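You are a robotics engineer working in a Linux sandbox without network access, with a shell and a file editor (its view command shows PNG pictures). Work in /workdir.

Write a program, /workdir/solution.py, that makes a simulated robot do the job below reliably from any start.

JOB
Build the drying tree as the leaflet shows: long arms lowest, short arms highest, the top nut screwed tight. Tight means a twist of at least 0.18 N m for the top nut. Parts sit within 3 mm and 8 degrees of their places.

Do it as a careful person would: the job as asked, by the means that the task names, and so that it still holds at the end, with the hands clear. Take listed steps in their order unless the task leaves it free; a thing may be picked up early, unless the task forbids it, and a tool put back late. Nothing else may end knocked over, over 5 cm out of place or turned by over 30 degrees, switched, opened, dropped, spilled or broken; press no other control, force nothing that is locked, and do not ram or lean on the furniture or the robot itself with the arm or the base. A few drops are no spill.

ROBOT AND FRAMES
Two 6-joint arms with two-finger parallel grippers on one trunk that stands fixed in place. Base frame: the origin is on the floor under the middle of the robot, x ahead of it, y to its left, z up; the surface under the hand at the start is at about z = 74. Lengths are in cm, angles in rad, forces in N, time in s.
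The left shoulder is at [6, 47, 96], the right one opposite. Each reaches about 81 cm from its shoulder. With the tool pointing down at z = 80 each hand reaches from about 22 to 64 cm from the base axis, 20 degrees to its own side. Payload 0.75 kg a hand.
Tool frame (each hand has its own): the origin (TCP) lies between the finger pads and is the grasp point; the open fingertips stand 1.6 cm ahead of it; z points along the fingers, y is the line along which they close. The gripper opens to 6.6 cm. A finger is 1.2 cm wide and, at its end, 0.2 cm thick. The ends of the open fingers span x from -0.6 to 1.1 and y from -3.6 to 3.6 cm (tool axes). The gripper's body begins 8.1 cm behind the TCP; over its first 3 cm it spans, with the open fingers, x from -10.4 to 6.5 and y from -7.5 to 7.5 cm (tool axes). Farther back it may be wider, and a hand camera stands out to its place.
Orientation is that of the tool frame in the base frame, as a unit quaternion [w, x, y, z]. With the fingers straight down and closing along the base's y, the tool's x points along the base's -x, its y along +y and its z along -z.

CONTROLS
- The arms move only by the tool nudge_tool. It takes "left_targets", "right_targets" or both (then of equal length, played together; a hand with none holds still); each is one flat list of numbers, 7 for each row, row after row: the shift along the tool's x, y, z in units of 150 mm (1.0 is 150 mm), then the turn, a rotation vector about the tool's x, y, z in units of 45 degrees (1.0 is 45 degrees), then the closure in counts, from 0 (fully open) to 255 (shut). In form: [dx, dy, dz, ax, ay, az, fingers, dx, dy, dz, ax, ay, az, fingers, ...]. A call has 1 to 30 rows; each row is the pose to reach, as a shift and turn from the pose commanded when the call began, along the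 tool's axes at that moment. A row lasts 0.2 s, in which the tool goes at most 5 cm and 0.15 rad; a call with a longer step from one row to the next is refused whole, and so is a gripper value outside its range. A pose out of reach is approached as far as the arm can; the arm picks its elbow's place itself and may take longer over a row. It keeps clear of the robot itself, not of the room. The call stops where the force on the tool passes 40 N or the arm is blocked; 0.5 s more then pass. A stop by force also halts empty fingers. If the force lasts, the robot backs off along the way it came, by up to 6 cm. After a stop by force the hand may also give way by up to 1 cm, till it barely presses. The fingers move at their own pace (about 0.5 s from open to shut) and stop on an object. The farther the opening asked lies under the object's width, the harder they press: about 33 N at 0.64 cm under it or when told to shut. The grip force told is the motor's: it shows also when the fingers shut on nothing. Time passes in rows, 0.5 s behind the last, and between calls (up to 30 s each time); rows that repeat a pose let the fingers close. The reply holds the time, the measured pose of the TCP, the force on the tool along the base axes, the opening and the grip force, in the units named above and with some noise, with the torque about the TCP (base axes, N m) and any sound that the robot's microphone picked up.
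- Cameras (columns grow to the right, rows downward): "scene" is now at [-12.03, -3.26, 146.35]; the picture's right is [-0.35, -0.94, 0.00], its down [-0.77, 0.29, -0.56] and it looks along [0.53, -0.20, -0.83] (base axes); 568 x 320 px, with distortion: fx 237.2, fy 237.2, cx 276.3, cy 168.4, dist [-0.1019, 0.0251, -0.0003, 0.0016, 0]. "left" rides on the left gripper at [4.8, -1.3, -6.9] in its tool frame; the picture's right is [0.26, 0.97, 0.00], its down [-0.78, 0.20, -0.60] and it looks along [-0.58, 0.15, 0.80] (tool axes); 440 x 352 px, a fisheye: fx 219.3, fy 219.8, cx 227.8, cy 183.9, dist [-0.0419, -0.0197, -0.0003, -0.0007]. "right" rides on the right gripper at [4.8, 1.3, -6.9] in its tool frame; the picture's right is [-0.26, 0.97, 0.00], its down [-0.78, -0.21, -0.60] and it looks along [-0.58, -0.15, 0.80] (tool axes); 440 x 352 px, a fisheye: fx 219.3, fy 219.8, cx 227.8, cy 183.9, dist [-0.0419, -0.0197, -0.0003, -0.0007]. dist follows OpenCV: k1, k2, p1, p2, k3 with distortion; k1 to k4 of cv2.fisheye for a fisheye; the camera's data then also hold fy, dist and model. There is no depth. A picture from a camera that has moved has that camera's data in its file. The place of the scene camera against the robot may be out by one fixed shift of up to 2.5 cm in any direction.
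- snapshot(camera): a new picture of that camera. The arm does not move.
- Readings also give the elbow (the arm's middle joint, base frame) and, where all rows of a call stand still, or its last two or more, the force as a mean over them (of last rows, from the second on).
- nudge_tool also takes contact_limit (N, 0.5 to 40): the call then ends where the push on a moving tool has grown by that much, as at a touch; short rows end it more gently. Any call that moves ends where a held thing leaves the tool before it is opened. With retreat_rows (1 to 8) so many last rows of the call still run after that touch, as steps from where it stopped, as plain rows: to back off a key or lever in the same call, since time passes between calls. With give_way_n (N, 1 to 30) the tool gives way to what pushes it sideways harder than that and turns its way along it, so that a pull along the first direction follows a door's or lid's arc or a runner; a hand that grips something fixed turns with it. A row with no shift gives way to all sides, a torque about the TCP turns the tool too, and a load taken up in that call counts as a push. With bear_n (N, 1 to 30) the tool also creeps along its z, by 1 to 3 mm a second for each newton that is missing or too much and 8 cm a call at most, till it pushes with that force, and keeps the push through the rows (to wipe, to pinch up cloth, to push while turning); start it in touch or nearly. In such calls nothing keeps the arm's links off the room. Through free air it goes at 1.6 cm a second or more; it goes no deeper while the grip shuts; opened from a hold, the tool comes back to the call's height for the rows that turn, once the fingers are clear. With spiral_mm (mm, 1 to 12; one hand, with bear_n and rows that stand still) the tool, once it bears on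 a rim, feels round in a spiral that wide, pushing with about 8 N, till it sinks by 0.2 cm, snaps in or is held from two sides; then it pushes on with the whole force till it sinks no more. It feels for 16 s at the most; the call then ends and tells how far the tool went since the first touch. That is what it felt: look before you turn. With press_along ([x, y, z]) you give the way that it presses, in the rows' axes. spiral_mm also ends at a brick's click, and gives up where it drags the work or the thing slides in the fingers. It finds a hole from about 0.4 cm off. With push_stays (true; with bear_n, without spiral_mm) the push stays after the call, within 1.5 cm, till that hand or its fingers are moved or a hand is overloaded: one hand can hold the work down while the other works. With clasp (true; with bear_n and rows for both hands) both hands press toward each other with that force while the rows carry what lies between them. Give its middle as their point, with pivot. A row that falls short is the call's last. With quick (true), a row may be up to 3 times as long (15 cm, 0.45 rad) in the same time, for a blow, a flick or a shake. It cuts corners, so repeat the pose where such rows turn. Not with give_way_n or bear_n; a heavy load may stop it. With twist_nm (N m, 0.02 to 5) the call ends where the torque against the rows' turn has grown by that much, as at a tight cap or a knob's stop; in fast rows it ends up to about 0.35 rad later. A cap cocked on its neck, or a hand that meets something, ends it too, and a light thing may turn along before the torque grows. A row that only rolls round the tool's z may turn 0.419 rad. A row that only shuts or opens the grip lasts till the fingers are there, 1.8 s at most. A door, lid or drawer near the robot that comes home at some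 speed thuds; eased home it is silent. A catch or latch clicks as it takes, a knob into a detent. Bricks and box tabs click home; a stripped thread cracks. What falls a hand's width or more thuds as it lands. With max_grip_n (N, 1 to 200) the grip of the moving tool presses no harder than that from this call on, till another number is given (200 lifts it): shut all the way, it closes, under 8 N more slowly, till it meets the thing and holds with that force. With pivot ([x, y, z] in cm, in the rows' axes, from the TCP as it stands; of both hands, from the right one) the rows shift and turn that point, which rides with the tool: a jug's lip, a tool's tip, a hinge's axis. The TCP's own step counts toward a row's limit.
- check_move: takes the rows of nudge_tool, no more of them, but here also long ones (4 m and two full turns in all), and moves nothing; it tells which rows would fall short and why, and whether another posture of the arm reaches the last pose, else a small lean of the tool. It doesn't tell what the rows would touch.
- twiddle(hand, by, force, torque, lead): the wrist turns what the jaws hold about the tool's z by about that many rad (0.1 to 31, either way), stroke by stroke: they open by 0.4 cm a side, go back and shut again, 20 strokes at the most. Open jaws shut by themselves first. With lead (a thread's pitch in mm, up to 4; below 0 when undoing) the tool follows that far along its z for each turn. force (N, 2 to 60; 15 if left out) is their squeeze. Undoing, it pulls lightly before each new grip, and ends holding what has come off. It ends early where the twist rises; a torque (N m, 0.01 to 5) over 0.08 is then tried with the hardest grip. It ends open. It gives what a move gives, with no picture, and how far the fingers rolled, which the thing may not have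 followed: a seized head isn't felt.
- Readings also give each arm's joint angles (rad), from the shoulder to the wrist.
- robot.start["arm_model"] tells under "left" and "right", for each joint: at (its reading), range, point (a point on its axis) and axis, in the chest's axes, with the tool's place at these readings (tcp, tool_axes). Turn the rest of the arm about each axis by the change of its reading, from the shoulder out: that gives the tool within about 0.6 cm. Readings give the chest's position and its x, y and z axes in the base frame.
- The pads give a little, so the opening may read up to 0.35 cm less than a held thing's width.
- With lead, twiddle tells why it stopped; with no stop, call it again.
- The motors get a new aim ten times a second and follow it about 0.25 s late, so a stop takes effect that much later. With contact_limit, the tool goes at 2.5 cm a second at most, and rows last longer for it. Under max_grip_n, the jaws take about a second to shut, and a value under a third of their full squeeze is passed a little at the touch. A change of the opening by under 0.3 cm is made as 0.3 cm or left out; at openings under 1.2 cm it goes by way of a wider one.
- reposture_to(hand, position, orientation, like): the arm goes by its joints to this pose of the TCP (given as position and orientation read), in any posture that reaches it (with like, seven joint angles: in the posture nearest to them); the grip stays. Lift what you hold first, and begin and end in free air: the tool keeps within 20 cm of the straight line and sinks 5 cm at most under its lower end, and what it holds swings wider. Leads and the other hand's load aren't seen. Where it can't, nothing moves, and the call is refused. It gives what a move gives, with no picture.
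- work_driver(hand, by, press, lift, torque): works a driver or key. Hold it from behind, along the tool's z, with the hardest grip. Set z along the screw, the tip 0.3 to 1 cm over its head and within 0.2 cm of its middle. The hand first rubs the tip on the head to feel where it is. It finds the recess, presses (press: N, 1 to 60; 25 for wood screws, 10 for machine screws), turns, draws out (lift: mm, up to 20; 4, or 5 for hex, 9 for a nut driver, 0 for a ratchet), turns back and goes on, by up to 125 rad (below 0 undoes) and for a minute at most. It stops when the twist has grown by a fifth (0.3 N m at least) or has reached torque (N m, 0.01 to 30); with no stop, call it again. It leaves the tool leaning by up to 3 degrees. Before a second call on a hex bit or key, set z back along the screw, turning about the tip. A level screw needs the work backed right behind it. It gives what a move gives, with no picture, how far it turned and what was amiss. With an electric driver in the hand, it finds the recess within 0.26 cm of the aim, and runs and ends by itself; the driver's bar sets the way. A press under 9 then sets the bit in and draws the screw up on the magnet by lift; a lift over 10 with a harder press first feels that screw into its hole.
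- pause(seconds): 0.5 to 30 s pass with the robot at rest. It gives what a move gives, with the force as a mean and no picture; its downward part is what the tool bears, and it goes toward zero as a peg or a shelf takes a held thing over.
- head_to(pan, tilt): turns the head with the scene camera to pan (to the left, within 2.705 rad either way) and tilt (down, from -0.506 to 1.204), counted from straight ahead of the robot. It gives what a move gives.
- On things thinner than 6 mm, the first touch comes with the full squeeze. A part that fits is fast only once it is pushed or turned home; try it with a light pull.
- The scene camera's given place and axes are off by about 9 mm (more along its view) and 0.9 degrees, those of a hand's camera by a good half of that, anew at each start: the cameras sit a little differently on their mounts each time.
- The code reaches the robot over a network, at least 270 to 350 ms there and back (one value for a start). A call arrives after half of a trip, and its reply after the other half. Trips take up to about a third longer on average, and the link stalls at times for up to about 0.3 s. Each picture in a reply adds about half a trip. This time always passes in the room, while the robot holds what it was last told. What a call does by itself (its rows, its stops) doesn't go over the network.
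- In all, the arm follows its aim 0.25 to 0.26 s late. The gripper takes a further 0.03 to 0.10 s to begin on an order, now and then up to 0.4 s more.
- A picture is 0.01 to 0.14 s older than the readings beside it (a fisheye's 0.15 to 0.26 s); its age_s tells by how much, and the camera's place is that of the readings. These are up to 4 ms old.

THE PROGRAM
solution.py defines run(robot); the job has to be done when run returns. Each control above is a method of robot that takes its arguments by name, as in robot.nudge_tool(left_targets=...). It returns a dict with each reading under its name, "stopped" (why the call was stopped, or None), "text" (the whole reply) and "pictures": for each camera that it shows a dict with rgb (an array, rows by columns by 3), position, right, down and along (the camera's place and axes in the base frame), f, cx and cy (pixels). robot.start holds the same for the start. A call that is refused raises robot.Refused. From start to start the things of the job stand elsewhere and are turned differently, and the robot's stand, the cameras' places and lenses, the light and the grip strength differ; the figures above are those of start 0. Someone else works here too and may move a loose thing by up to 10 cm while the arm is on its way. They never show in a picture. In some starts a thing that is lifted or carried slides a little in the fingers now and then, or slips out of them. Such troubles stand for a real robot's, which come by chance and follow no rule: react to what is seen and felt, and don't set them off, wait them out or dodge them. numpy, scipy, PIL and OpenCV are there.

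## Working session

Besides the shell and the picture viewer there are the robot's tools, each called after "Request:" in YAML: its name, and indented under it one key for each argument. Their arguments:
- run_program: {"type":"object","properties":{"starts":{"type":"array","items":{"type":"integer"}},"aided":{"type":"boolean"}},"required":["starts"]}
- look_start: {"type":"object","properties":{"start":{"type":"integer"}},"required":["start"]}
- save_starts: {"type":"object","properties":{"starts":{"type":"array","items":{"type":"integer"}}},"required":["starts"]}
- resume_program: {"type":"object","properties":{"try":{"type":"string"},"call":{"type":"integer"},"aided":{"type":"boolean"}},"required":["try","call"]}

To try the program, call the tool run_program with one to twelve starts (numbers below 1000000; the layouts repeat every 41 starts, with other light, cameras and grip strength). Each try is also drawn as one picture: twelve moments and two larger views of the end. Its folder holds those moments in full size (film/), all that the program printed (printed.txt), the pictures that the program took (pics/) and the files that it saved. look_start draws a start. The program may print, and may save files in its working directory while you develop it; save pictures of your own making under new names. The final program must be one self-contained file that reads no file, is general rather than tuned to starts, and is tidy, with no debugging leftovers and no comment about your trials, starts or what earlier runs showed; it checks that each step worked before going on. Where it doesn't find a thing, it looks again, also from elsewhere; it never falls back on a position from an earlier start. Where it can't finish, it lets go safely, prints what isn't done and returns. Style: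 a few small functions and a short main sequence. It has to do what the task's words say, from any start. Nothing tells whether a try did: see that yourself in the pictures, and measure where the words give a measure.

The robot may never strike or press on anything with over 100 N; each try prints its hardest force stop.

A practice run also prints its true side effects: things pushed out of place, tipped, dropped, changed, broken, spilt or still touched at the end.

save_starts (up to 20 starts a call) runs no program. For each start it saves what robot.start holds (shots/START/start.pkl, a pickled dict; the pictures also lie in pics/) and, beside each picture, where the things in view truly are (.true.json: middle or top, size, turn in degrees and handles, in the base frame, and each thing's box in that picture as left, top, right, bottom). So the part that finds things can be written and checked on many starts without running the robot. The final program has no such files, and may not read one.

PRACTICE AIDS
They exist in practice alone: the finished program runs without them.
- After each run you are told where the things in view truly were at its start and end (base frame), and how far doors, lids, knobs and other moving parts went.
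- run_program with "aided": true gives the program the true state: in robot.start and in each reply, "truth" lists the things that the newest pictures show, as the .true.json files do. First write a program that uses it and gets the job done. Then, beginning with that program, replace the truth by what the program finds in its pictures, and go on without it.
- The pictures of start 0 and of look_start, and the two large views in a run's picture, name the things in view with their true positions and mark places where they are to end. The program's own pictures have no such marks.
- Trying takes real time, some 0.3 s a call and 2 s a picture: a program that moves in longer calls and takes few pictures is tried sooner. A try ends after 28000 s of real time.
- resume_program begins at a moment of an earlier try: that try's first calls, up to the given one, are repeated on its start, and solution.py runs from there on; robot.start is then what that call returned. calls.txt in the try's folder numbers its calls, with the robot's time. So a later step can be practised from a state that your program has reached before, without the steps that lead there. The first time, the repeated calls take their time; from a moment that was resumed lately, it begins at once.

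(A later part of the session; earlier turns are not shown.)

```bash
cd /workdir && cat src/p6_find.py src/p7_scene.py
```

```text
# ------------------------------------------------------------------ finding the parts on the table

CELL, CORNER = 0.4, np.array([16.0, -78.0])
SPOTS = np.moveaxis(np.indices((190, 391)), 0, -1) * CELL + CORNER


def cell_of(points):
    """The indices of the spots that are nearest to some points."""
    return tuple(np.clip(((points[..., :2] - CORNER) / CELL).round().astype(int), 0, np.array(SPOTS.shape[:2]) - 1).T)


def votes(views, known, heights, test, sight=42, doubt=0.4):
    """For each spot at each height, the share of the pictures within sight in which it passes a test; less where they are few."""
    yes, asked = np.zeros((2, len(heights), *SPOTS.shape[:2]))
    for view in views:
        mask, near = view.without(known).clear * (view.colours["black"] < 127), length(SPOTS - view.eye[:2]) < sight
        for k, height in enumerate(heights):
            spots = layer(TABLE + height, SPOTS[near])
            pixels = view.project(spots)
            weight = pick_out(mask, pixels) * np.minimum(1, (30 / length(spots - view.eye)) ** 2)
            seen, passed = weight > 0, np.zeros(len(spots))
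            passed[seen] = test(view, spots[seen], pixels[seen])
            yes[k][near] += weight * passed
            asked[k][near] += weight
    return yes / (asked + doubt)


def coloured(*colours):
    return lambda view, spots, pixels: sum(view.shows(colour, pixels) for colour in colours)


def flanked(way, view, spots, pixels):
    """The test for the axis of a post that points some way: it is grey, with an edge on either side."""
    side = view.project(spots + 1.3 * unit(np.cross(way, spots - view.eye))) - pixels
    step = [length(pick_out(view.rgb, pixels + out + 1.7 * unit(out)) - pick_out(view.rgb, pixels + out - 1.7 * unit(out)))
            for out in (side, -side)]
    return np.sqrt(ramp(step[0], 3, 14) * ramp(step[1], 3, 14)) * view.shows("metal", pixels)


def peaks(share, size, least):
    smooth = ndimage.gaussian_filter(share, size / CELL)
    top = (smooth == ndimage.maximum_filter(smooth, int(3 / CELL))) & (smooth > least)
    return SPOTS[top][np.argsort(-smooth[top])]


def bars(share, heights):
    """The straight runs, longest first, in a volume of votes: their two ends."""
    level, *cell = np.nonzero(share > 0.62)
    points, chance = np.c_[SPOTS[tuple(cell)], TABLE + heights[level]], np.random.default_rng(0)

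    def run(start, way):
        along = (points - start) @ way
        near = np.flatnonzero(length(points - start - along[:, None] * way) < 0.6)
        near = near[np.argsort(along[near])]
        return max(np.split(near, np.flatnonzero(np.diff(along[near]) > 1.0) + 1), key=len)

    while len(points) > 30:
        pairs = points[chance.integers(len(points), size=(1500, 2))]
        pairs = pairs[abs(length(pairs[:, 1] - pairs[:, 0]) - 10) < 6][:150]
        best = max((run(a, unit(b - a)) for a, b in pairs), key=len, default=[])
        if len(best) < 30:
            return
        for _ in range(2):
            middle = points[best].mean(0)
            way = np.linalg.svd(points[best] - middle, full_matrices=False)[2][0]
            best = run(middle, way)
        along = (points - middle) @ way
        first, last = along[best].min(), along[best].max()
        yield middle + first * way, middle + last * way
        points = points[length(points - middle - along.clip(first, last)[:, None] * way) > 1.1]


def best_views(place, views, count):
    seen = [view for view in views if pick_out(view.clear, view.project(place + UP * [[0], [1], [-1]])).any()]
    return sorted(seen, key=lambda view: length(view.eye - place))[:count]


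@cache
def core_of(kind):
    """Points along the middle of an arm's bar, peg and tip."""
    long = SHAPES[kind].high[0, 0]
    return np.array([(x, 0, 0.6) for x in np.arange(-0.3, long - 0.2, 0.3)] + [(0, 0, -z) for z in np.arange(0.3, 1.6, 0.15)]
                    + [(long - 0.46, 0, z) for z in (1.45, 1.6, 1.75)])


def filled(arms, views):
    """For each arm, how much of its core is wood in the pictures; seeing the table there, or being under it, counts against it."""
    cores = [carry(arm.T, core_of(arm.kind)) for arm in arms]
    points = np.vstack(cores)
    wood, table = np.zeros((2, len(points)))
    for view in views:
        pixels = view.project(points)
        weight = pick_out(view.clear, pixels) * np.minimum(1, (30 / length(points - view.eye)) ** 2)
        wood += weight * view.shows("wood", pixels)
        table += weight * (view.shows("pale", pixels) + view.shows("dark", pixels) - view.shows("black", pixels)).clip(0, 1)
    score = ((wood - 3 * table) / (wood + table + 0.5)).clip(-1.5) - 2 * ramp(points[:, 2], TABLE, TABLE - 0.5)
    return np.add.reduceat(score, np.cumsum([0, *map(len, cores[:-1])]))


def arms_along(middle, way, views):
    """The likeliest ways in which an arm lies along a line."""
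    side, found = unit(np.cross(UP, way)), []
    for kind, flip, roll in itertools.product(ARMS, (0, np.pi), np.arange(8) * np.pi / 4):
        T = pose(middle, np.c_[way, side, np.cross(way, side)]) @ spin(2, flip) @ spin(0, roll)
        arms = [Part(kind, T @ pose((slide - SHAPES[kind].middle[0], 0, -0.6))) for slide in np.arange(-11, 12) * 0.3]
        if arms[11].skin[:, 2].min() > TABLE - 0.9:
            found.append(max(zip(filled(arms, views), arms), key=lambda pair: pair[0]))
    return [arm for _, arm in sorted(found, key=lambda pair: -pair[0])]


def apart(part, others):
    return Bulk(others).distance(carry(part.T, part.shape.inner)).min() > -0.1


def likeliest(guesses, views, known):
    """Fits each guess; gives the one that the pictures bear out best, if they do."""
    def merit(guess, reaches, view_leeway):
        its_views = [copy(view) for view in views]
        fit([guess], its_views, [resting_leeway(guess)], view_leeway, known, reaches)
        good, seen, _ = support(guess, its_views, known)
        wood = filled([guess], its_views)[0] if "arm" in guess.kind else 0
        guess.share = good / max(seen, 150) * ("arm" not in guess.kind or wood > 0.72 * len(core_of(guess.kind)))
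        return good - 0.45 * seen + 25 * wood - 100 * (guess.T[2, 2] < -0.8 and wood > 0)  # an arm looks much the same upside down

    if guesses:
        views = best_views(guesses[0].middle, views, 8)
        guesses = sorted(guesses, key=lambda guess: -merit(guess, (6, 3), []))[:3]
        best = max(guesses, key=lambda guess: merit(guess, (3, 2, 1.5), [VIEW_LEEWAY / 3] * len(views)))
        if best.share > 0.45 and apart(best, known):
            return best


def blobs(shape, views, known, free):
    """The spots on a free part of the table at which the pictures show a shape's colour."""
    return peaks(free * votes(views, known, [shape.high[0, -1] / 2], coloured(shape.colour))[0], 0.55 * shape.high[0, 0], 0.35)[:8]


def upright(kinds, views, known, free):
    """For each spot at which a part of these kinds, all of one colour, may stand: some guesses."""
    shape = SHAPES[kinds[0]]
    if "post" in kinds[0]:
        seeds = peaks(free * votes(views, known, (1.5, 4, 6.5), partial(flanked, UP)).mean(0), 0.2, 0.3)[:14]
    else:
        seeds = blobs(shape, views, known, free)
    for seed in seeds:
        yield [Part(kind, pose((*seed, TABLE), yaw * UP)) for kind in kinds for yaw in np.arange(max(shape.turns, 1)) * np.pi / 8]


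def toppled(kinds, views, known, free):
    """For each spot at which a part of these kinds, all of one colour, may have come to lie: some guesses."""
    yaws, slides = np.arange(12) * np.pi / 12, (-2.4, -1.2, 0, 1.2, 2.4) if "post" in kinds[0] else (-1, 0, 1)
    if "post" in kinds[0]:
        ways = [spin(2, yaw)[:3, 0] for yaw in yaws]
        shares = [votes(views, known, [1.3], partial(flanked, way))[0] for way in ways]
        shares = np.mean([[ndimage.shift(share, far * way[:2] / CELL, order=1) for far in range(-3, 4)]
                          for share, way in zip(shares, ways)], axis=1)
        seeds = [(seed, yaws[shares[(..., *cell_of(seed))].argmax()] + np.array([0, np.pi]))
                 for seed in peaks(free * shares.max(0), 0.2, 0.3)[:10]]
    else:
        seeds = [(seed, 2 * yaws) for seed in blobs(SHAPES[kinds[0]], views, known, free)]
    for seed, its_yaws in seeds:
        lying = [(kind, pose((slide - carry(rest, SHAPES[kind].inner[0])[0], 0, 0)) @ rest @ spin(2, roll))
                 for kind in kinds for rest in rests(kind)[1:] for slide in slides for roll in (0, np.pi / 4)[:1 + SHAPES[kind].turns]]
        yield [Part(kind, pose((*seed, 0), yaw * UP) @ T) for kind, T in lying for yaw in its_yaws]


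def round_parts(guesses, views, known):
    """The parts that the pictures bear out, one at the most from each list of guesses, the surest first."""
    found = []
    for part in sorted(filter(None, (likeliest(some, views, known) for some in guesses)), key=lambda part: -part.share):
        if part.share > 0.52 and apart(part, found):
            found.append(part)
    return found


def lying_arms(views, known):
    """The arms along the runs of wood in the pictures; an arm's ends are sought anew till its bar stays where it is."""
    heights = np.arange(0.3, 5.4, 0.5)
    for first, last in bars(votes(views, known, heights, coloured("wood")), heights):
        near = [copy(view) for view in best_views((first + last) / 2, views, 9)]
        for arm in arms_along((first + last) / 2, unit(last - first), near)[:1]:
            fit([arm], near, [leeway(0.5, 0.1)], [VIEW_LEEWAY / 3] * len(near), known, (7, 4, 2.5))
            for count in (5, 3, 3, 3):
                before = arm
                arm = likeliest(arms_along(carry(arm.T, (arm.shape.middle[0], 0, 0.6)), arm.T[:3, 0], near)[:count], views, known)
                if arm is None or arm.kind == before.kind and abs(arm.skin - before.skin).max() < 0.25:
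                    break
            yield from filter(None, [arm])


def missing(parts):
    return Counter(ORDER) - Counter(part.kind for part in parts)


def find_parts(views, known, free=True, groups=("foot", "dish", "hub", "nut", "post", "arm", "arm"), stances=(upright,)):
    """Adds to the known parts those of the missing ones that the pictures show."""
    for group in groups:
        if kinds := [kind for kind in missing(known) if group in kind]:
            guesses = (some for stance in stances for some in stance(kinds, views, known, free))
            for part in lying_arms(views, known) if group == "arm" else round_parts(guesses, views, known):
                if part.kind in missing(known):
                    known.append(part)
                if not set(kinds) & set(missing(known)):
                    break


def obstacles(views, parts):
    """The racks, and the tall things at the back of the table, each as its top and a map of the distance to it."""
    def patches(share, size, region):
        return ndimage.binary_opening((ndimage.gaussian_filter(share, size / 20) > 0.58) & region, np.ones((size, size)))

    x, y = np.moveaxis(SPOTS, -1, 0)
    rails = patches(votes(views, parts, [1.4], coloured("rack"))[0], 2, (20 < x) & (x < 60) & (abs(y) < 70))
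    (groups, count), racks = ndimage.label(ndimage.binary_dilation(rails, np.ones((27, 7)))), np.zeros(x.shape, np.uint8)
    for group in range(1, count + 1):
        cv2.fillConvexPoly(racks, cv2.convexHull(np.argwhere(rails & (groups == group))[:, ::-1]), 1)
    foreign, mesh = (votes(views, parts, [0], coloured(colour), 62, 0.05)[0] for colour in ("foreign", "mesh"))
    large = patches(np.maximum(foreign, 0.7 * mesh + 0.4 * foreign), 23, (x > 58) & (ndimage.gaussian_filter(mesh, 4) > 0.3)) | (x > 84)
    groups, count = ndimage.label(patches(foreign, 9, (x > 64) & ~large))
    small = [group for group in range(1, count + 1)  # a patch of sunlight is wide and smooth
             if mesh[groups == group].mean() > 0.18 + (groups == group).sum() / 25000]
    return [(TABLE + top, CELL * ndimage.distance_transform_edt(cells == 0))
            for top, cells in ((2.0, racks), (30, large | np.isin(groups, small)))]


def unexplained(views, known):
    """Spots at and near which the pictures show wood or green plastic that is no known part."""
    share = ndimage.maximum_filter(votes(views, known, (0.8, 2.4), coloured("wood", "green")).max(0), int(4 / CELL))
    spots = SPOTS[::5, ::5][share[::5, ::5] > 0.6]
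    return layer(TABLE + 2, spots[(20 < spots[:, 0]) & (abs(spots[:, 1]) < 74)])


# ------------------------------------------------------------------ keeping clear of things

PLATE_EDGE, PLATE_TOP = 19.0, 83.5  # the plate that carries the arms
SIDE = 90.0  # the hands stay within this to the left and right, clear of the wall and the next table
NOTHING = np.zeros((0, 4))
BLANKET = (TABLE + 13, np.zeros(SPOTS.shape[:2]))  # covers parts whose place is not known
HIGH = TABLE + 18  # the tool passes over every loose part at this height
BASES = np.array(beads([6], (-47, 47), (86, 93), 10.5))


class Scene:
    """The hands and all that is known of the table: the parts, and other things as (top, distance map)."""

    def __init__(self, robot):
        self.robot = robot
        self.hands = [Hand(robot, "left"), Hand(robot, "right")]
        self.hands[0].fellow, self.hands[1].fellow = self.hands[::-1]
        self.parts, self.tree, self.tight = [], [], False
        self.planned = []  # the finished tree; while the foot is not at its site, also the way there
        self.tries = Counter()
        self.things = [(TABLE + 30, (66 - SPOTS[..., 0]).clip(0))]
        self.chance = np.random.default_rng(0)

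    @property
    def loose(self):
        """The parts that lie about."""
        return [part for part in self.parts if part not in self.tree + [hand.held for hand in self.hands]]

    @property
    def free(self):
        """The map of the spots that are neither in a thing nor next to a tall one."""
        return np.all([distance > 0.05 * (top - TABLE) for top, distance in self.things], axis=0)

    @property
    def holder(self):
        return next((hand for hand in self.hands if hand.held), None)

    def nearest_hand(self, part):
        return min(self.hands, key=lambda hand: length(hand.shoulder - part.middle))

    def imagined(self, parts=(), without=(), things=()):
        """The scene as it would be with some more parts and things, and without some parts."""
        scene = copy(self)
        scene.parts, scene.things = [part for part in self.parts if part not in without] + [*parts], self.things + [*things]
        return scene

    def look(self, hand):
        """A picture from a hand's camera; what the hand holds is masked out, but shows in the picture's `inside`."""
        view = View(self.robot.snapshot(camera=hand.side)["pictures"][hand.side], hand, hand.fellow.balls())
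        if hand.held:
            view, inside = view.without([hand.held]), view.riding()
            view.inside = inside
        return view


class Space:
    """Where one arm may go while the other stands still, or is as given; at first as the hand is now."""

    def __init__(self, scene, hand, ignore=(), other=None):
        self.scene, self.hand = scene, hand
        self.bulk = Bulk([part for part in scene.parts if part is not hand.held and part not in ignore])
        self.other = hand.fellow.balls() if other is None else other
        self.width, self.load = hand.width, carry(hand.hold, hand.held.shape.skin) if hand.held else NOTHING[:, :3]

    def fitted(self, width, load=NOTHING[:, :3]):
        """The same space for a hand with its jaws at some width and some points between them."""
        space = copy(self)
        space.width, space.load = min(width, OPEN), load
        return space

    def gaps(self, balls, table=True):
        points, cell = balls[:, :3], cell_of(balls)
        x, y, z = points.T
        gaps = [z - TABLE * table, SIDE - abs(y), np.maximum(x - PLATE_EDGE, z - PLATE_TOP), self.bulk.distance(points)]
        gaps += [np.hypot(distance[cell], (z - top).clip(0)) for top, distance in self.scene.things]
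        if len(self.other):
            gaps.append((cdist(points, self.other[:, :3]) - self.other[:, 3]).min(1))
        return np.minimum.reduce(gaps) - balls[:, 3]

    def clearance(self, q):
        """How near the arm, or its load, comes to anything; far below zero if the posture is out of reach."""
        if self.hand.room(q) < -0.03:
            return -9.0
        balls = self.hand.balls(q, self.width)
        load = layer(0.1, carry(tool_at(self.hand.side, q), self.load))
        outer, own = np.r_[balls[:-14], load], np.r_[balls[-9:], BASES]
        itself = (cdist(outer[:, :3], own[:, :3]) - own[:, 3] - outer[:, 3:]).min()
        return min(self.gaps(np.r_[balls[:-3], load]).min(), itself)

    def advance(self, start, end, margin):
        """How far the straight way from one posture to another keeps the margin, as a share of it."""
        far, safe, done = abs(end - start) @ [70, 70, 50, 28, 38, 20] + 1e-9, 0.0, 0.0
        while safe < far:
            spare = self.clearance(start + (end - start) * done / far) - margin
            if spare < 0:
                break
            safe, done = done, min(done + max(1.5 * spare, 0.8), far)
        return safe / far

    def route(self, goal, margin):
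        """Postures that lead to the goal, a long way high up; the margin is given up only where there is no other way."""
        long = length(gap(self.hand.tool, tool_at(self.hand.side, goal))[:2]) > 13
        first, last = (self.way_out(q, margin, long) for q in (self.hand.read.clip(JOINT_LOW, JOINT_HIGH) + self.hand.offset, goal))
        if self.clearance(first[-1]) < 0.1:
            first = self.least_bad_way_out(first[-1])
        for share in (1, 0.7, 0.4):
            its_margin = min(share * margin, *(self.clearance(end[-1]) - 0.05 for end in (first, last)))
            if its_margin > 0 and (middle := self.search(first[-1], last[-1], its_margin)):
                return first[1:] + self.shortened(middle, its_margin) + last[-2::-1]
        raise NoWay(f"no free way for the {self.hand.side} hand")

    def way_out(self, q, margin, climb):
        """From a posture that is low or near something, a straight move to one that is not."""
        tight, T = self.clearance(q), tool_at(self.hand.side, q)
        ways = (UP, unit(UP - T[:3, 2]), -T[:3, 2], *np.eye(3)[:2], *-np.eye(3)[:2])
        steps = [way * (HIGH - T[2, 3]) / way[2] for way in ways if climb and way[2] > 0.5 and T[2, 3] < HIGH - 2]
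        for step in steps + [far * way for far in (2, 4, 7) for way in ways if tight < margin + 0.6 * climb]:
            end = joints_for(self.hand.side, pose(step) @ T)
            if self.clearance(end) > margin * (1 + 0.3 * climb) and self.advance(q, end, min(tight, 1) - 0.15) == 1:
                return [q, end]
        return [q]

    def least_bad_way_out(self, q):
        """From a posture that seems to touch something, the straight move that frees it best."""
        T = tool_at(self.hand.side, q)
        ends = [self.hand.toward(pose(far * unit(UP - lean * T[:3, 2] + aside)) @ T)
                for far in (4, 8) for lean in (0, 3) for aside in (0, *np.eye(3)[:2], *-np.eye(3)[:2])]
        ends += [end + self.scene.chance.normal(0, (0.03, 0.06, 0.06, 0.1, 0.1, 0.2)) for end in ends * 4]
        return [q, max(map(self.hand.reachable, ends),
                       key=lambda end: sum(min(self.clearance(between), 0.5) for between in np.linspace(q, end, 9)))]

    def search(self, start, goal, margin):
        """A free way between two postures: straight, over things, or by two trees of random steps that grow together."""
        def grow(tree, aim):
            path = min(tree, key=lambda path: length(path[-1] - aim))
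            share = self.advance(path[-1], aim, margin)
            if share == 1 or share * length(aim - path[-1]) > 0.08:
                tree.append(path + [aim if share == 1 else path[-1] + 0.8 * share * (aim - path[-1])])
                return tree[-1][-1]

        for lift in np.outer((0, 0.1, 0.2, 0.35, 0.5), np.eye(6)[1]):
            path = [start, start - lift, goal - lift, goal]
            if all(self.advance(a, b, margin) == 1 for a, b in zip(path, path[1:])):
                return path
        chance, side, trees, new = self.scene.chance, self.hand.side, [[[start]], [[goal]]], goal
        for turn in range(500):
            tree = trees[turn % 2]
            if new is not None and grow(tree, new) is new:
                return trees[0][-1] + trees[1][-1][-2::-1]
            place = chance.uniform((20, -65, 90), (55, 10, 125)) * MIRROR[side].diagonal()[:3]
            aims = (joints_for(side, looking(place, chance.uniform(-3, 3), *chance.normal(0, 0.6, 2))),
                    tree[chance.integers(len(tree))][-1] + chance.normal(0, (0.3, 0.3, 0.3, 0.6, 0.5, 0.8)))
            new = grow(tree, aims[chance.integers(2)])

    def shortened(self, path, margin):
        for skip in range(len(path) - 1, 1, -1):
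            for k in range(len(path) - skip):
                if self.advance(path[k], path[k + skip], margin) == 1:
                    return self.shortened(path[:k + 1] + path[k + skip:], margin)
        return path[1:]


def travel(scene, hand, goal, margin=2.0):
    for posture in Space(scene, hand).route(goal, margin):
        hand.follow([posture])


def park(scene, hand):
    """Takes a hand out to its own side."""
    mirror = MIRROR[hand.side]
    for height in (100, 108):
        q = joints_for(hand.side, mirror @ looking((32, -60, height), -0.4) @ mirror)
        if abs(q - hand.q).max() < 0.1:
            return
        if Space(scene, hand).clearance(q) > 2:
            return travel(scene, hand, q)


# ------------------------------------------------------------------ choosing where to look from

GAZE = spin(1, 0.3)  # turns the tool so that the picture's free middle points along z


def insight(view, T, spots, bulk):
    """What a picture from the camera pose T tells of each spot: a 3 x 3 information matrix."""
    sight = spots - T[:3, 3]
    seen = pick_out(view.clear, view.project(spots, T)) * ~bulk.hides(spots, T[:3, 3], 0).any(1)
    way = unit(sight)
    return (seen * np.minimum(1, (22 / length(sight)) ** 2))[:, None, None] * (np.eye(3) - way[:, None] * way[..., None])


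def facing(scene, hand, spots, distances, rises=(0.7, 1.5)):
    """Random tool poses from which the camera looks at one of the spots."""
    chance = scene.chance
    for _ in range(6000):
        gaze = looking(spots[chance.integers(len(spots))], chance.uniform(-np.pi, np.pi), np.pi / 2 - chance.uniform(*rises))
        yield gaze @ pose((0, 0, -chance.uniform(*distances))) @ spin(2, chance.normal(0, 0.5)) @ GAZE @ pose(-hand.mount[:3, 3])


def viewpoints(scene, hand, spots, count, poses, known, margin, apart):
    """Those postures for some tool poses from which the camera adds most to what known pictures tell of the spots."""
    space, choices = Space(scene, hand), []
    blank = known[0] if hand.held and known else hand.blank
    for T in poses:
        q = joints_for(hand.side, T)
        eye = T @ hand.mount
        if hand.room(q) > 0.08 and eye[0, 3] > PLATE_EDGE and space.clearance(q) > margin:
            sight = insight(blank, eye, spots, space.bulk)
            way = unit(spots - eye[:3, 3])
            along = np.einsum("sk,bk->sb", way, space.other[:, :3] - eye[:3, 3]).clip(0, length(spots - eye[:3, 3])[:, None])
            blocked = (length(eye[:3, 3] + along[..., None] * way[:, None] - space.other[:, :3]) < space.other[:, 3] + 0.5).any(1)
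            choices.append((q, sight * ~blocked[:, None, None], eye[:3, 3]))
            if len(choices) >= 120 + 30 * count:
                break
    told, chosen = sum((insight(view, view.T, spots, space.bulk) for view in known), 0.15 * np.eye(3)), []
    while choices and len(chosen) < count:
        q, sight, eye = max(choices, key=lambda choice: np.log(np.linalg.det(told + choice[1])).mean())
        told, chosen = told + sight, chosen + [q]
        choices = [choice for choice in choices if length(choice[2] - eye) > apart]
    return chosen


def look_over(scene, hand, spots, count, poses=None, known=(), margin=3.0, apart=10.0):
    """Pictures of some spots from several sides."""
    poses = poses or facing(scene, hand, spots, (24, 32))
    postures, views = viewpoints(scene, hand, spots, count, poses, known, margin, apart), []
    while postures:
        with suppress(NoWay):
            travel(scene, hand, postures.pop(np.argmin([abs(q - hand.q).max() for q in postures])), 0.7 * margin)
            views.append(scene.look(hand))
    return views


def look_round(scene, spots, count, known=()):
    """Pictures of some spots on the table, from high up; each hand takes its own side and the middle."""
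    views = []
    for hand in scene.hands:
        hand.jaws(OPEN)
        park(scene, hand)
    for hand in scene.hands:
        own = spots[carry(MIRROR[hand.side], spots)[:, 1] < 20]
        if len(own) > 0.2 * len(spots):
            views += look_over(scene.imagined(things=[BLANKET]), hand, own, count, known=[*known, *views])
            park(scene, hand)
    return views


# ------------------------------------------------------------------ keeping track of the parts

WHOLE_TABLE = layer(TABLE + 1.5, np.mgrid[22:76:4, -74:75:4].reshape(2, -1).T)


def survey(scene):
    """Calibrates the hands and finds all parts and obstacles; what is unclear is looked at again."""
    hands, parts, views = scene.hands, scene.parts, look_round(scene, WHOLE_TABLE, 13)
    for hand in hands:
        own = [view for view in views if view.hand is hand]
        hand.white, hand.vivid = palette(own)
        hand.mount = true_mount(own)
    rough = rough_offsets(hands, views)
    for doubt in (0.5, 0.2):
        find_parts(views, parts, groups=("foot", "dish", "hub"))
        calibrate(hands, parts + [part for part in rough if part.kind in missing(parts)], views, doubt)
    for _ in range(3):
        parts[:] = [part for part in parts if "arm" not in part.kind]
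        spots = unexplained(views, parts)
        views += look_round(scene, np.r_[spots[spots[:, 0] < 68], WHOLE_TABLE[::3]], 6, views)
        calibrate(hands, parts, views, 0.2)
        scene.things = obstacles(views, parts)
        find_parts(views, parts, scene.free)
        if not missing(parts):
            break
    calibrate(hands, parts, views, 0.2)
    scene.things = obstacles(views, parts)


def find_tree(scene, views):
    """Corrects the pose of the tree, which may have been pushed."""
    tree, about = scene.tree, scene.tree[0].T[:3, 3]
    guesses = [nudged(np.eye(4), about, np.r_[found.T[:2, 3] - about[:2], 0, turn * UP])
               for found in round_parts(upright([tree[:2][-1].kind], views, scene.loose, scene.free), views, scene.loose)[:1]
               for turn in np.arange(-4, 4) * np.pi / 16]
    best = refit(tree, best_views(about, views, 5), tied(tree, about, leeway((1, 1, 0.2), (0.01, 0.01, 0.2))), scene.parts,
                 guesses=guesses, view_leeway=VIEW_LEEWAY)
    for part, found in zip(tree, best.parts if best.share > 0.4 else ()):
        part.T = found.T


def look_again(scene, place=None):
    """Looks round a place, then over the whole table: forgets the loose parts that have gone and finds the missing ones."""
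    near = [] if place is None else [(WHOLE_TABLE[length(WHOLE_TABLE[:, :2] - place[:2]) < 15], 5)]
    for spots, count in [*near, (WHOLE_TABLE, 13)]:
        views = look_round(scene, spots, count) if len(spots) else []
        shown = [part for part in scene.loose if views and cdist(spots, [part.middle]).min() < 10]
        if shown:
            calibrate(scene.hands, shown, views, 0.02, scene.tree)
        if scene.tree and len(best_views(scene.tree[0].middle, views, 3)) == 3:
            find_tree(scene, views)
        for part in shown:
            good, seen, _ = support(part, best_views(part.middle, views, 6), scene.parts)
            if good < 0.4 * seen - 10:
                scene.parts.remove(part)
        find_parts(views, scene.parts, scene.free, stances=(upright, toppled))
        if views and not missing(scene.parts):
            break
```

```bash
cd /workdir && cat src/p8a_grips.py src/p8b_handling.py
```

```text
# ------------------------------------------------------------------ ways to hold a part

SPARE = 1.6  # how much wider than a part the jaws open to take it

# For each round part: height of the pads, width there, directions, and whether it is fitted by this seat.
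SEATS = {"foot": [(2.2, 2.6, 16, True)], "dish": [(1.3, 3.6, 16, True)], "hub": [(1.15, 5.9, 8, True)],
         "post": [(9.5, 1.2, 4, True), (2.0, 2.6, 24, False), (6.0, 2.6, 24, False)],
         "top post": [(8.95, 1.2, 4, True), (2.0, 2.6, 24, False), (6.0, 2.6, 24, False)],
         "nut": [(2.55, 3.3, 16, False), (0.9, 2.3, 16, False)]}


class Grip:
    """A part's pose in the tool's frame, its width there, and whether it can be fitted, or stood upright, when held so."""

    def __init__(self, hold, width, fits):
        balls = gripper_balls(width + SPARE)
        self.hold, self.width, self.fits = hold, width, fits
        self.stands = (carry(inverse(hold), balls[:, :3])[:, 2] - balls[:, 3]).min() > 0.1


def seats(kind):
    """Where the pads may lie: a frame along whose y they close, the width, the tool's tilts, and if it is for fitting."""
    slight, every = np.arange(-4, 5) * 0.2, np.arange(-15, 17) * np.pi / 16
    if "arm" in kind:
        long = SHAPES[kind].high[0, 0]
        yield pose((0.5, 0, 0.85)), 1.2, slight, True
        for along, roll, flip in itertools.product((3, 5.5, long - 6.5, long - 3.2), range(4), (0, np.pi)):
            yield pose((along, 0, 0.6)) @ spin(0, roll * np.pi / 2) @ pose((0, 0, 0.25), (0, 0, flip)), 1.2, slight, False
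    for height, width, count, fits in SEATS.get(kind, ()):
        for frame in (pose((0, 0, height), (0, 0, 2 * np.pi * k / count)) for k in range(count)):
            for tilt in every:  # a post's body is taken with the very tips, which keeps them off the table
                yield frame @ pose((0.3 * np.sign(tilt) * ("post" in kind and not fits), 0, 0)), width, [tilt], fits
            if kind == "hub":  # by its near end, for a longer reach
                yield frame @ pose((-0.9, 0, 0.1)), width, [-0.6, -0.66, -0.72, -0.8, -0.95], False
            if kind == "nut" and width > 3:  # to be screwed on, it must be held from straight above
                yield frame, width, [0], True


@cache
def grips(kind):
    found = []
    for frame, width, tilts, fits in seats(kind):
        gripper = gripper_balls(width)
        gripper = np.r_[gripper, gripper * [1, -1, 1, 1]][np.tile(gripper[:, 2] < 0, 2)]
        for tilt in tilts:
            hold = inverse(frame @ DOWN @ spin(1, tilt) @ pose(-PAD))
            if (Bulk([Part(kind, hold)]).distance(gripper[:, :3]) - gripper[:, 3]).min() > -0.15:
                found.append(Grip(hold, width, fits and abs(tilt) < 0.81))
    return found


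def backed(T, far):
    """A tool pose drawn back along its fingers."""
    return T @ pose((0, 0, -far))


def strain(space, poses, margins, room=0.0):
    """How awkward it is to be at some tool poses in turn: leaning, near a joint's limit or near things."""
    total = 0.0
    for T, margin in zip(poses, margins):
        q = joints_for(space.hand.side, T)
        if space.hand.room(q) < room or (spare := space.clearance(q) - margin) < 0:
            return np.inf
        total += 2 * max(0.25 - space.hand.room(q), 0) + 0.15 * max(1 - spare, 0)
    return total + 2 * (1 + poses[0][2, 2])


def pickings(scene, part):
    """The ways to pick a part up, easiest first: (strain, hand, grip)."""
    ways, lying = [], part.surfaced
    for hand in scene.hands:
        space = Space(scene, hand, [part], NOTHING)
        for grip in grips(part.kind):
            T = lying @ inverse(grip.hold)
            if T[2, 2] < -0.5:
                poses = T, backed(T, 4.5), raised(T, 3)
                ways.append((strain(space.fitted(grip.width + SPARE), poses, (0.03, 0.7, 0.3)), hand, grip))
    return sorted((way for way in ways if way[0] < np.inf), key=lambda way: way[0])


def placing(space, grip, hold, goals, mouth, slack):
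    """The strain of fitting a part that is held so, and the index of the goal at which it is least."""
    tools, margins = [goal @ inverse(hold) for goal in goals], np.array([0.05, 0.3, 0.8]) - slack
    return min((strain(space.fitted(grip.width + 1), (T, backed(T, 3), raised(T, mouth + 1.5)), margins, 0.08 - slack / 7), k)
               for k, T in enumerate(tools))


def room_between(hand, hold, width, taken):
    """How far a hand's gripper is from the other's, when that takes the same part with a grip."""
    own = gripper_balls(width + 1) @ MIRROR[hand.side]
    its = gripper_balls(min(taken.width + SPARE, OPEN)) @ MIRROR[hand.side] * [1, -1, 1, 1]
    return (cdist(carry(inverse(hold), own[:, :3]), carry(inverse(taken.hold), its[:, :3])) - own[:, 3:] - its[:, 3]).min()


def meetings(scene, giver, wanted):
    """Handovers to some grips of the other hand, over the table's middle: (strain, the giver's posture, grip). Low ones are easier."""
    taker, part, chance = giver.fellow, giver.held, scene.chance
    giving, leaving, taking = Space(scene, giver, other=NOTHING), Space(scene, giver), Space(scene, taker, [part])
    for _ in range(20000):
        place, grip = chance.uniform((30, -32, 82), (58, 32, 124)), wanted[chance.integers(len(wanted))]
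        T = looking(place, chance.uniform(-np.pi, np.pi), *chance.normal(0, 0.55, 2)) @ pose(-carry(grip.hold, part.shape.middle))
        G = T @ grip.hold @ inverse(giver.hold)
        if taker.room(its := joints_for(taker.side, T)) > 0.12 and giver.room(q := joints_for(giver.side, G)) > 0.12 and giving.clearance(q) > 3:
            taking.other, leaving.other = giver.balls(q), taker.balls(its, grip.width)
            total = strain(taking.fitted(grip.width + SPARE), (T, backed(T, 4.5)), (0.6, 1.0))
            if total < np.inf and leaving.fitted(giver.width + SPARE).clearance(joints_for(giver.side, backed(G, 4))) > 1:
                yield total + 0.04 * place[2] - 0.03 * min(giving.clearance(q), 8), q, grip


# ------------------------------------------------------------------ taking and passing a part

def lookalikes(part):
    """Moves after which most of a part's edges lie where they did."""
    slides = [pose((far, 0, 0)) for far in (-1.6, -0.8, 0.8, 1.6) if "arm" in part.kind]
    turns = [spin(2, k * np.pi / 8) for k in (-1, 1, 2) if part.shape.turns == 4]
    return [part.T @ move @ inverse(part.T) for move in slides + turns]


def find_near(scene, part, views, its_leeway):
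    """Corrects a part's pose by some pictures from close by; the newest of them must show it, too."""
    guesses = [nudged(np.eye(4), part.middle, step) for step in scene.chance.multivariate_normal(np.zeros(6), its_leeway, 24)]
    best = refit([part], views, its_leeway, scene.parts, lookalikes(part), guesses)
    if best.share < 0.42 or not best.still_there:
        raise Lost(part, "is not where it was seen")
    part.T = best.parts[0].T


def close_views(scene, hand, spots, first, margin):
    """A picture of some spots, with two more from a little aside, or from far enough to see past the dish."""
    far = 14 if hand.held and hand.held.kind == "dish" else 5
    asides = [hand.tool @ pose(step) for step in scene.chance.uniform((-far, -far, -4), (far, far, 1), (600, 3))]
    return [first] + look_over(scene, hand, spots + 0.2 * unit(first.eye - spots), 2, asides, [first], margin, apart=3)


def examine(scene, hand, part, its_leeway):
    """Corrects the pose of the part before a hand, by pictures from there and from aside; gives the pictures."""
    first = scene.look(hand)
    find_near(scene, part, [first], its_leeway)
    views = close_views(scene, hand, part.skin, first, 1.8)
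    find_near(scene, part, views, its_leeway)
    return views


def squared(hold, grip):
    """The pose nearest to a hold in which the part lies flat between the pads."""
    return nudged(grip.hold, PAD, screw(pose(-PAD) @ hold @ inverse(grip.hold) @ pose(PAD)) * [1, 0, 1, 0, 1, 0])


def take(scene, hand, part, grip, its_leeway):
    """Looks at a part from close by, closes the jaws on it and checks that they hold it."""
    def before(far):
        posture = joints_for(hand.side, part.surfaced @ inverse(grip.hold))
        if Space(scene, hand, [part]).fitted(grip.width + SPARE).clearance(posture) < -0.3:
            raise NoWay(f"the {part.kind} cannot be taken as it lies now")
        return backed(part.T @ inverse(grip.hold), far)

    if hand.closure:
        hand.jaws(OPEN, max_grip_n=200)
    travel(scene, hand, joints_for(hand.side, before(4.5)))
    views = examine(scene, hand, part, its_leeway)
    if length(gap(hand.tool, before(4.5)) * [1, 1, 1, 8, 8, 8]) > 2:
        travel(scene, hand, joints_for(hand.side, before(4.5)), 1.2)
    hand.closure = 255 * max(1 - (grip.width + SPARE) / OPEN, 0)
    hand.glide(before(2.4), speed=0.6)
    find_near(scene, part, views + [scene.look(hand)], its_leeway)
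    hand.glide(before(1.0), speed=0.6)
    if hand.settle(before(0) @ pose(PAD), pose(PAD)):
        hand.jaws(0)
    if abs(hand.width + 0.09 - grip.width) > min(0.1 + 0.06 * grip.width, 0.3):
        hand.jaws(grip.width + SPARE)
        hand.glide(backed(hand.tool, 4), speed=1)
        raise Lost(part, "was missed by the jaws")
    hand.held, hand.grip, hand.hold = part, grip, squared(inverse(hand.tool) @ part.T, grip)


def let_go(hand, spare=1.0, far=3.5):
    """Opens the jaws a little and draws back."""
    hand.held = None
    hand.relax()
    hand.jaws(hand.grip.width + spare)
    hand.glide(backed(hand.tool, far), speed=0.8)


def take_from_table(scene, hand, part, grip):
    scene.tries.update([(part, hand), (part, hand, grip)])
    park(scene, hand.fellow)
    take(scene, hand, part, grip, leeway((0.8, 0.8, 0.25), 0.15 if part.fallen == 1 else (0.02, 0.02, 0.1)))


def check_hold(scene, hand, views):
    """Measures how the part sits in the jaws, if the pictures show that."""
    part = Part(hand.held.kind, squared(hand.hold, hand.grip))
    about_pads = tied([part], PAD, leeway((0.25, 0.03, 0.25), (0, 0.1, 0.005)), 0.3)
    guesses = [nudged(np.eye(4), PAD, step) for step in scene.chance.normal(0, (0.5, 0, 0.5, 0, 0.25, 0), (25, 6))]
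    slides = lookalikes(part) if "arm" in part.kind else [pose(-far * part.T[:3, 2]) for far in (0.7, 1.4) if "post" in part.kind]
    best = refit([part], [view.inside for view in views], about_pads, (), slides, guesses, doubt=6.5)
    hand.hold = (best.parts[0] if best.share > 0.42 else part).T
    hand.held.T = hand.tool @ hand.hold


def best_meeting(scene, giver, work):
    """The giver's posture and the other hand's grip for an easy handover after which the least work is left."""
    taker, part = giver.fellow, giver.held
    wanted = [grip for grip in grips(part.kind) if work(grip) < HOPELESS and room_between(giver, giver.hold, giver.width, grip) > 0.8]
    for _, group in itertools.groupby(sorted(wanted, key=work), lambda grip: work(grip) // HANDOVER):
        if ways := list(itertools.islice(meetings(scene, giver, list(group)), 50)):
            return min(ways, key=lambda way: way[0] + work(way[2]) + scene.tries[part, taker, way[2]])[1:]


def hand_over(scene, giver, work):
    """Passes the held part to the other hand; tells whether it did."""
    taker, part = giver.fellow, giver.held
    for _ in range(3):
        park(scene, taker)
        check_hold(scene, giver, [scene.look(giver)])
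        posture, grip = best_meeting(scene, giver, work) or (None, None)
        if grip is None:
            break
        scene.tries[part, taker, grip] += 1
        try:
            travel(scene, giver, posture)
            check_hold(scene, giver, [scene.look(giver)])
            take(scene, taker, part, grip, leeway(0.5, 0.03))
        except (Lost, NoWay):
            if not giver.held:
                raise
            continue
        let_go(giver, SPARE)
        park(scene, giver)
        return True
    return False


# ------------------------------------------------------------------ fitting a part onto another

SEARCH = [(0, 0)] * 2 + [0.1 * np.sqrt(1 + 0.7 * k) * spin(2, 2.4 * k)[:2, 0] for k in range(30)]


def places_on(base, kind):
    """Where a part belongs on its base, in every way that it fits; the nut belongs where its thread takes."""
    if "arm" in kind:
        return HOLES
    height = {"dish": 1.2, "hub": 7.5, "nut": 10.3}.get(kind, 3.0 if base.kind == "foot" else 9.5)
    count = SHAPES[kind].turns or 12
    return [pose((0, 0, height), (0, 0, ("post" in kind) * np.pi / 4 + 2 * np.pi * k / count)) for k in range(count)]


def mouths_of(base, kind):
    """How high over its place a part meets each rim that it has to pass, the highest first."""
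    tops = base.shape.high[::-1, -1] - places_on(base, kind)[0][2, 3]
    return [1.8] if "arm" in kind else list(tops[tops > 0.5])


def stem_at(scene, seat):
    """The parts of the tree's stem that are next to a point."""
    return [part for part in scene.tree if "arm" not in part.kind and Bulk([part]).distance(seat[None]) < 2]


def stem_views(scene, hand, seat, first):
    """Pictures of the stem round a seat."""
    spots = np.vstack([part.skin for part in stem_at(scene, seat)])
    return close_views(scene, hand, spots[(length(spots[:, :2] - seat[:2]) < 3.5) & (spots[:, 2] > seat[2] - 0.45)], first, 1.1)


def measure_stem(scene, hand, base, place, views):
    """Corrects the tree's pose by some pictures of the stem round a place."""
    seat = (base.T @ place)[:3, 3]
    group, others = stem_at(scene, seat), [part for part in scene.parts if part is not hand.held]
    best = refit(group, views, tied(group, seat, leeway((0.6, 0.6, 0.3), (0.025, 0.025, 0.05))), others,
                 lookalikes(base) * (base.kind == "foot"), map(pose, scene.chance.normal(0, (1, 1, 0), (16, 3))))
    if best.share < 0.4:
        raise Lost(base, "is not where it was seen")
    moved = pose((best.parts[group.index(base)].T @ place)[:3, 3] - seat)
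    for part in scene.tree:
        part.T = best.parts[group.index(part)].T if part in group else moved @ part.T


def line_up(scene, hand, base, place, mouth):
    """Takes the held part over its place, and measures it and its base."""
    travel(scene, hand, joints_for(hand.side, raised(base.T @ place @ inverse(hand.hold), mouth + 1.5)))
    view = scene.look(hand)
    check_hold(scene, hand, [view])
    view.clear = view.inside.without([Part(hand.held.kind, hand.hold)]).clear
    views = stem_views(scene, hand, (base.T @ place)[:3, 3], view)
    measure_stem(scene, hand, base, place, views)
    check_hold(scene, hand, views)
    travel(scene, hand, joints_for(hand.side, raised(base.T @ place @ inverse(hand.hold), mouth + 1.2)), 0.6)


def height_over(goal, hand):
    return (inverse(goal) @ hand.held.T)[2, 3]


def peck(hand, aim):
    """Lifts the held part clear of a rim, sets it straight and lowers it onto an aim; gives where it stops, seen from there."""
    for lead in 0.013 + 0.005 * np.arange(6):
        if height_over(aim, hand) < 0.3:
            hand.dip(aim, hand.hold, -0.45, lead)
    if length(gap(hand.held.T, aim)[3:5]) > 0.045:
        hand.glide(aim @ pose((0, 0, 0.6)), hand.hold, speed=0.3)
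    hand.dip(aim, hand.hold, 0.7, wiggle=0.04)
    return (inverse(aim) @ hand.held.T)[:3, 3]


def slide(hand, goal, wiggles=(0, 0.05, 0.05)):
    """Lowers the held part along the goal's axis; where it sticks, it is wiggled and pushed harder."""
    stalls = 0
    while stalls < 3 and (left := height_over(goal, hand)) > (0.08 if stalls == 0 else -0.3):
        aside = (inverse(goal) @ hand.held.T)[:2, 3] / 2
        to = goal @ pose((*aside, max(left - 0.7, -0.2 if stalls == 0 else left - 0.3)))
        aims = [hand.reachable(hand.toward(to @ spin(2, wiggles[stalls] * way) @ inverse(hand.hold)))
                for way in ((0, 1, 1, 0, -1, -1, 0, 0.5, -0.5, 0, 0) if stalls else (0, 0, 0))]
        lead = FRICTION * np.tanh((aims[-1] - hand.q) / 0.003) + hand.effort(-UP * (1 + 2.5 * stalls), hand.hold)
        hand.play([(hand.q + aims[0]) / 2 + lead] + [aim + lead for aim in aims], pressing=True)
        stalls = stalls + 1 if left - height_over(goal, hand) < 0.1 else 0


def sinks(hand, mouth, level):
    """Urges the held part on where it has begun to drop over a rim; tells whether it gets below a level."""
    here = (inverse(mouth) @ hand.held.T)[:3, 3]
    hand.dip(mouth @ pose(here), hand.hold, 0.5, wiggle=0.04)
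    if height_over(mouth, hand) > level:
        slide(hand, mouth @ pose((*here[:2], level - 0.2)), (0, 0.05, 0.11))
    return height_over(mouth, hand) < level


def thread(hand, mouth):
    """Pecks about with the held part till it drops over a rim; tells whether it did."""
    hand.glide(mouth @ pose((0, 0, 0.6)), hand.hold, speed=0.3)
    heights, level, strays = [], -0.95, 0
    if hand.held.kind == "nut":  # it drops so little that the stud's tip has to be felt first
        heights.append(peck(hand, mouth @ pose((0, 0.6, 0)))[2])
        level = heights[0] - 0.36
    for aside in SEARCH[:32 if hand.held.kind == "dish" else 14]:
        rim = np.clip(np.percentile(heights or [0.1], 75), -0.5, 0.5)
        *astray, height = peck(hand, mouth @ pose((*aside, rim)))
        if height < -0.18 and sinks(hand, mouth, level):
            return length(gap(mouth, hand.held.T)[:2]) < 0.75
        heights.append(rim + height)
        strays += length(astray) > 0.6 or height > 0.6
        if strays > 2:
            break
    return False


def height_left(scene, part, base, place, views):
    """How high a part that was let go sits over its place, measured against the stem; and how well it is borne out there."""
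    seat = (base.T @ place)[:3, 3]
    group = [part, *stem_at(scene, seat)]
    together = tied(group, seat, leeway(0.3, 0.03))
    together[:6, :6] += tied([part], seat, leeway((0.01, 0.01, 0.3), 0.03))
    trials = [Trial(group, [base.T @ place @ pose((0, 0, height)), *(other.T for other in group[1:])], views, together, scene.parts, reach)
              for height, reach in ((0, 4), (0, 9), (0.6, 9), (1.4, 9), (2.4, 9))]
    best = max(trials, key=lambda trial: trial.merit + 3 * (trial in trials[:2]))
    part.T = best.parts[0].T
    return (inverse(best.parts[group.index(base)].T @ place) @ part.T)[2, 3], best.shares[0]


def push_home(scene, hand, base, place):
    """Slides the held part down to its place and lets go; if it sits higher then, it is taken again. Tells whether it is home."""
    part = hand.held
    for _ in range(2):
        slide(hand, base.T @ place)
        *astray, felt = (inverse(base.T @ place) @ part.T)[:3, 3]
        if length(astray) > 0.9 and felt > 0.6:
            break
        let_go(hand)
        views = [scene.look(hand)]
        seen, share = height_left(scene, part, base, place, views)
        if abs(seen) > 0.17 or share < 0.55:
            views = stem_views(scene, hand, (base.T @ place)[:3, 3], views[0])
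            if share < 0.55:
                measure_stem(scene, hand, base, place, views)
            seen, share = height_left(scene, part, base, place, views)
        if share < 0.4 or seen < -0.5:
            raise Lost(part, "has not stayed on the tree")
        if min(seen, np.average([seen, felt], weights=[len(views), 1.5])) < 0.26:
            return True
        take(scene, hand, part, hand.grip, leeway(0.15, 0.02))
    return False


def put_on(scene, hand, base, place):
    """Fits the held part and tells whether that worked; if it is still in the hand, it is lifted clear again."""
    mouths = mouths_of(base, hand.held.kind)
    line_up(scene, hand, base, place, mouths[0])
    try:
        if not all(thread(hand, base.T @ place @ pose((0, 0, mouth))) for mouth in mouths):
            return False
        if hand.held.kind != "nut":
            return push_home(scene, hand, base, place)
        stroke(hand)
        let_go(hand, OPEN, OVER_NUT)
        return True
    finally:
        if hand.held:
            hand.glide(raised(hand.held.T, mouths[0] + 1.3 - height_over(base.T @ place, hand)), hand.hold, speed=0.3)


# ------------------------------------------------------------------ screwing the nut down

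STROKE = 2.0  # the wrist rolls so far to either side
OVER_NUT = 1.7  # the hand lifts so far to roll back
TIGHT = 0.42  # N m; less the wrist's friction, this is still well over the twist that is asked for


def stroke(hand):
    """Turns the nut with a light grip as far as the wrist goes; tells whether it ran free."""
    hand.held = None
    hand.jaws(0, max_grip_n=10)
    return hand.width > 3 and hand.roll(np.clip(STROKE - hand.rolled, 0.1, 2 * STROKE), twist_nm=0.12)


def tighten(hand):
    """Turns the nut with a firm grip, in small steps; tells whether it has come tight."""
    hand.jaws(0, max_grip_n=200)
    twists = [0]
    while len(twists) < 70 and min(twists[-2:]) < TIGHT and hand.width > 3:
        hand.roll(0.015)
        twists.append(hand.twist)
    return min(twists[-2:]) >= TIGHT and hand.width > 3


def reach_round(scene, hand, nut, margin):
    """Sets the open jaws round the nut's knob, rolled back for a stroke; tells whether they got there."""
    def pads(height):
        x, y, _ = nut.middle - hand.shoulder
        return looking(carry(nut.T, 2.6 * UP) + height * UP, np.arctan2(y, x) + STROKE)

    travel(scene, hand, hand.toward(pads(OVER_NUT) @ pose(-PAD)), margin)
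    find_near(scene, nut, [scene.look(hand)], leeway((0.8, 0.8, 0.15), 0.02))
    hand.glide(pads(1.3), pose(PAD))
    hand.glide(pads(0.5), pose(PAD))
    return hand.settle(pads(0), pose(PAD))


def screw_down(scene):
    """Runs the nut down its thread, stroke by stroke, and tightens it when it has met the hub."""
    nut, hub, free = scene.tree[-1], scene.tree[-6], True
    hand = scene.nearest_hand(nut)
    for count in range(24):
        if reach_round(scene, hand, nut, 1.2 if count else 2):
            down = not free and (count > 11 or (inverse(hub.T) @ nut.T)[2, 3] < 2.3)
            scene.tight = down and tighten(hand)
            free = not scene.tight and stroke(hand)
        let_go(hand, OPEN, OVER_NUT)
        if scene.tight:
            return
    raise Trouble("the nut does not come tight")
```

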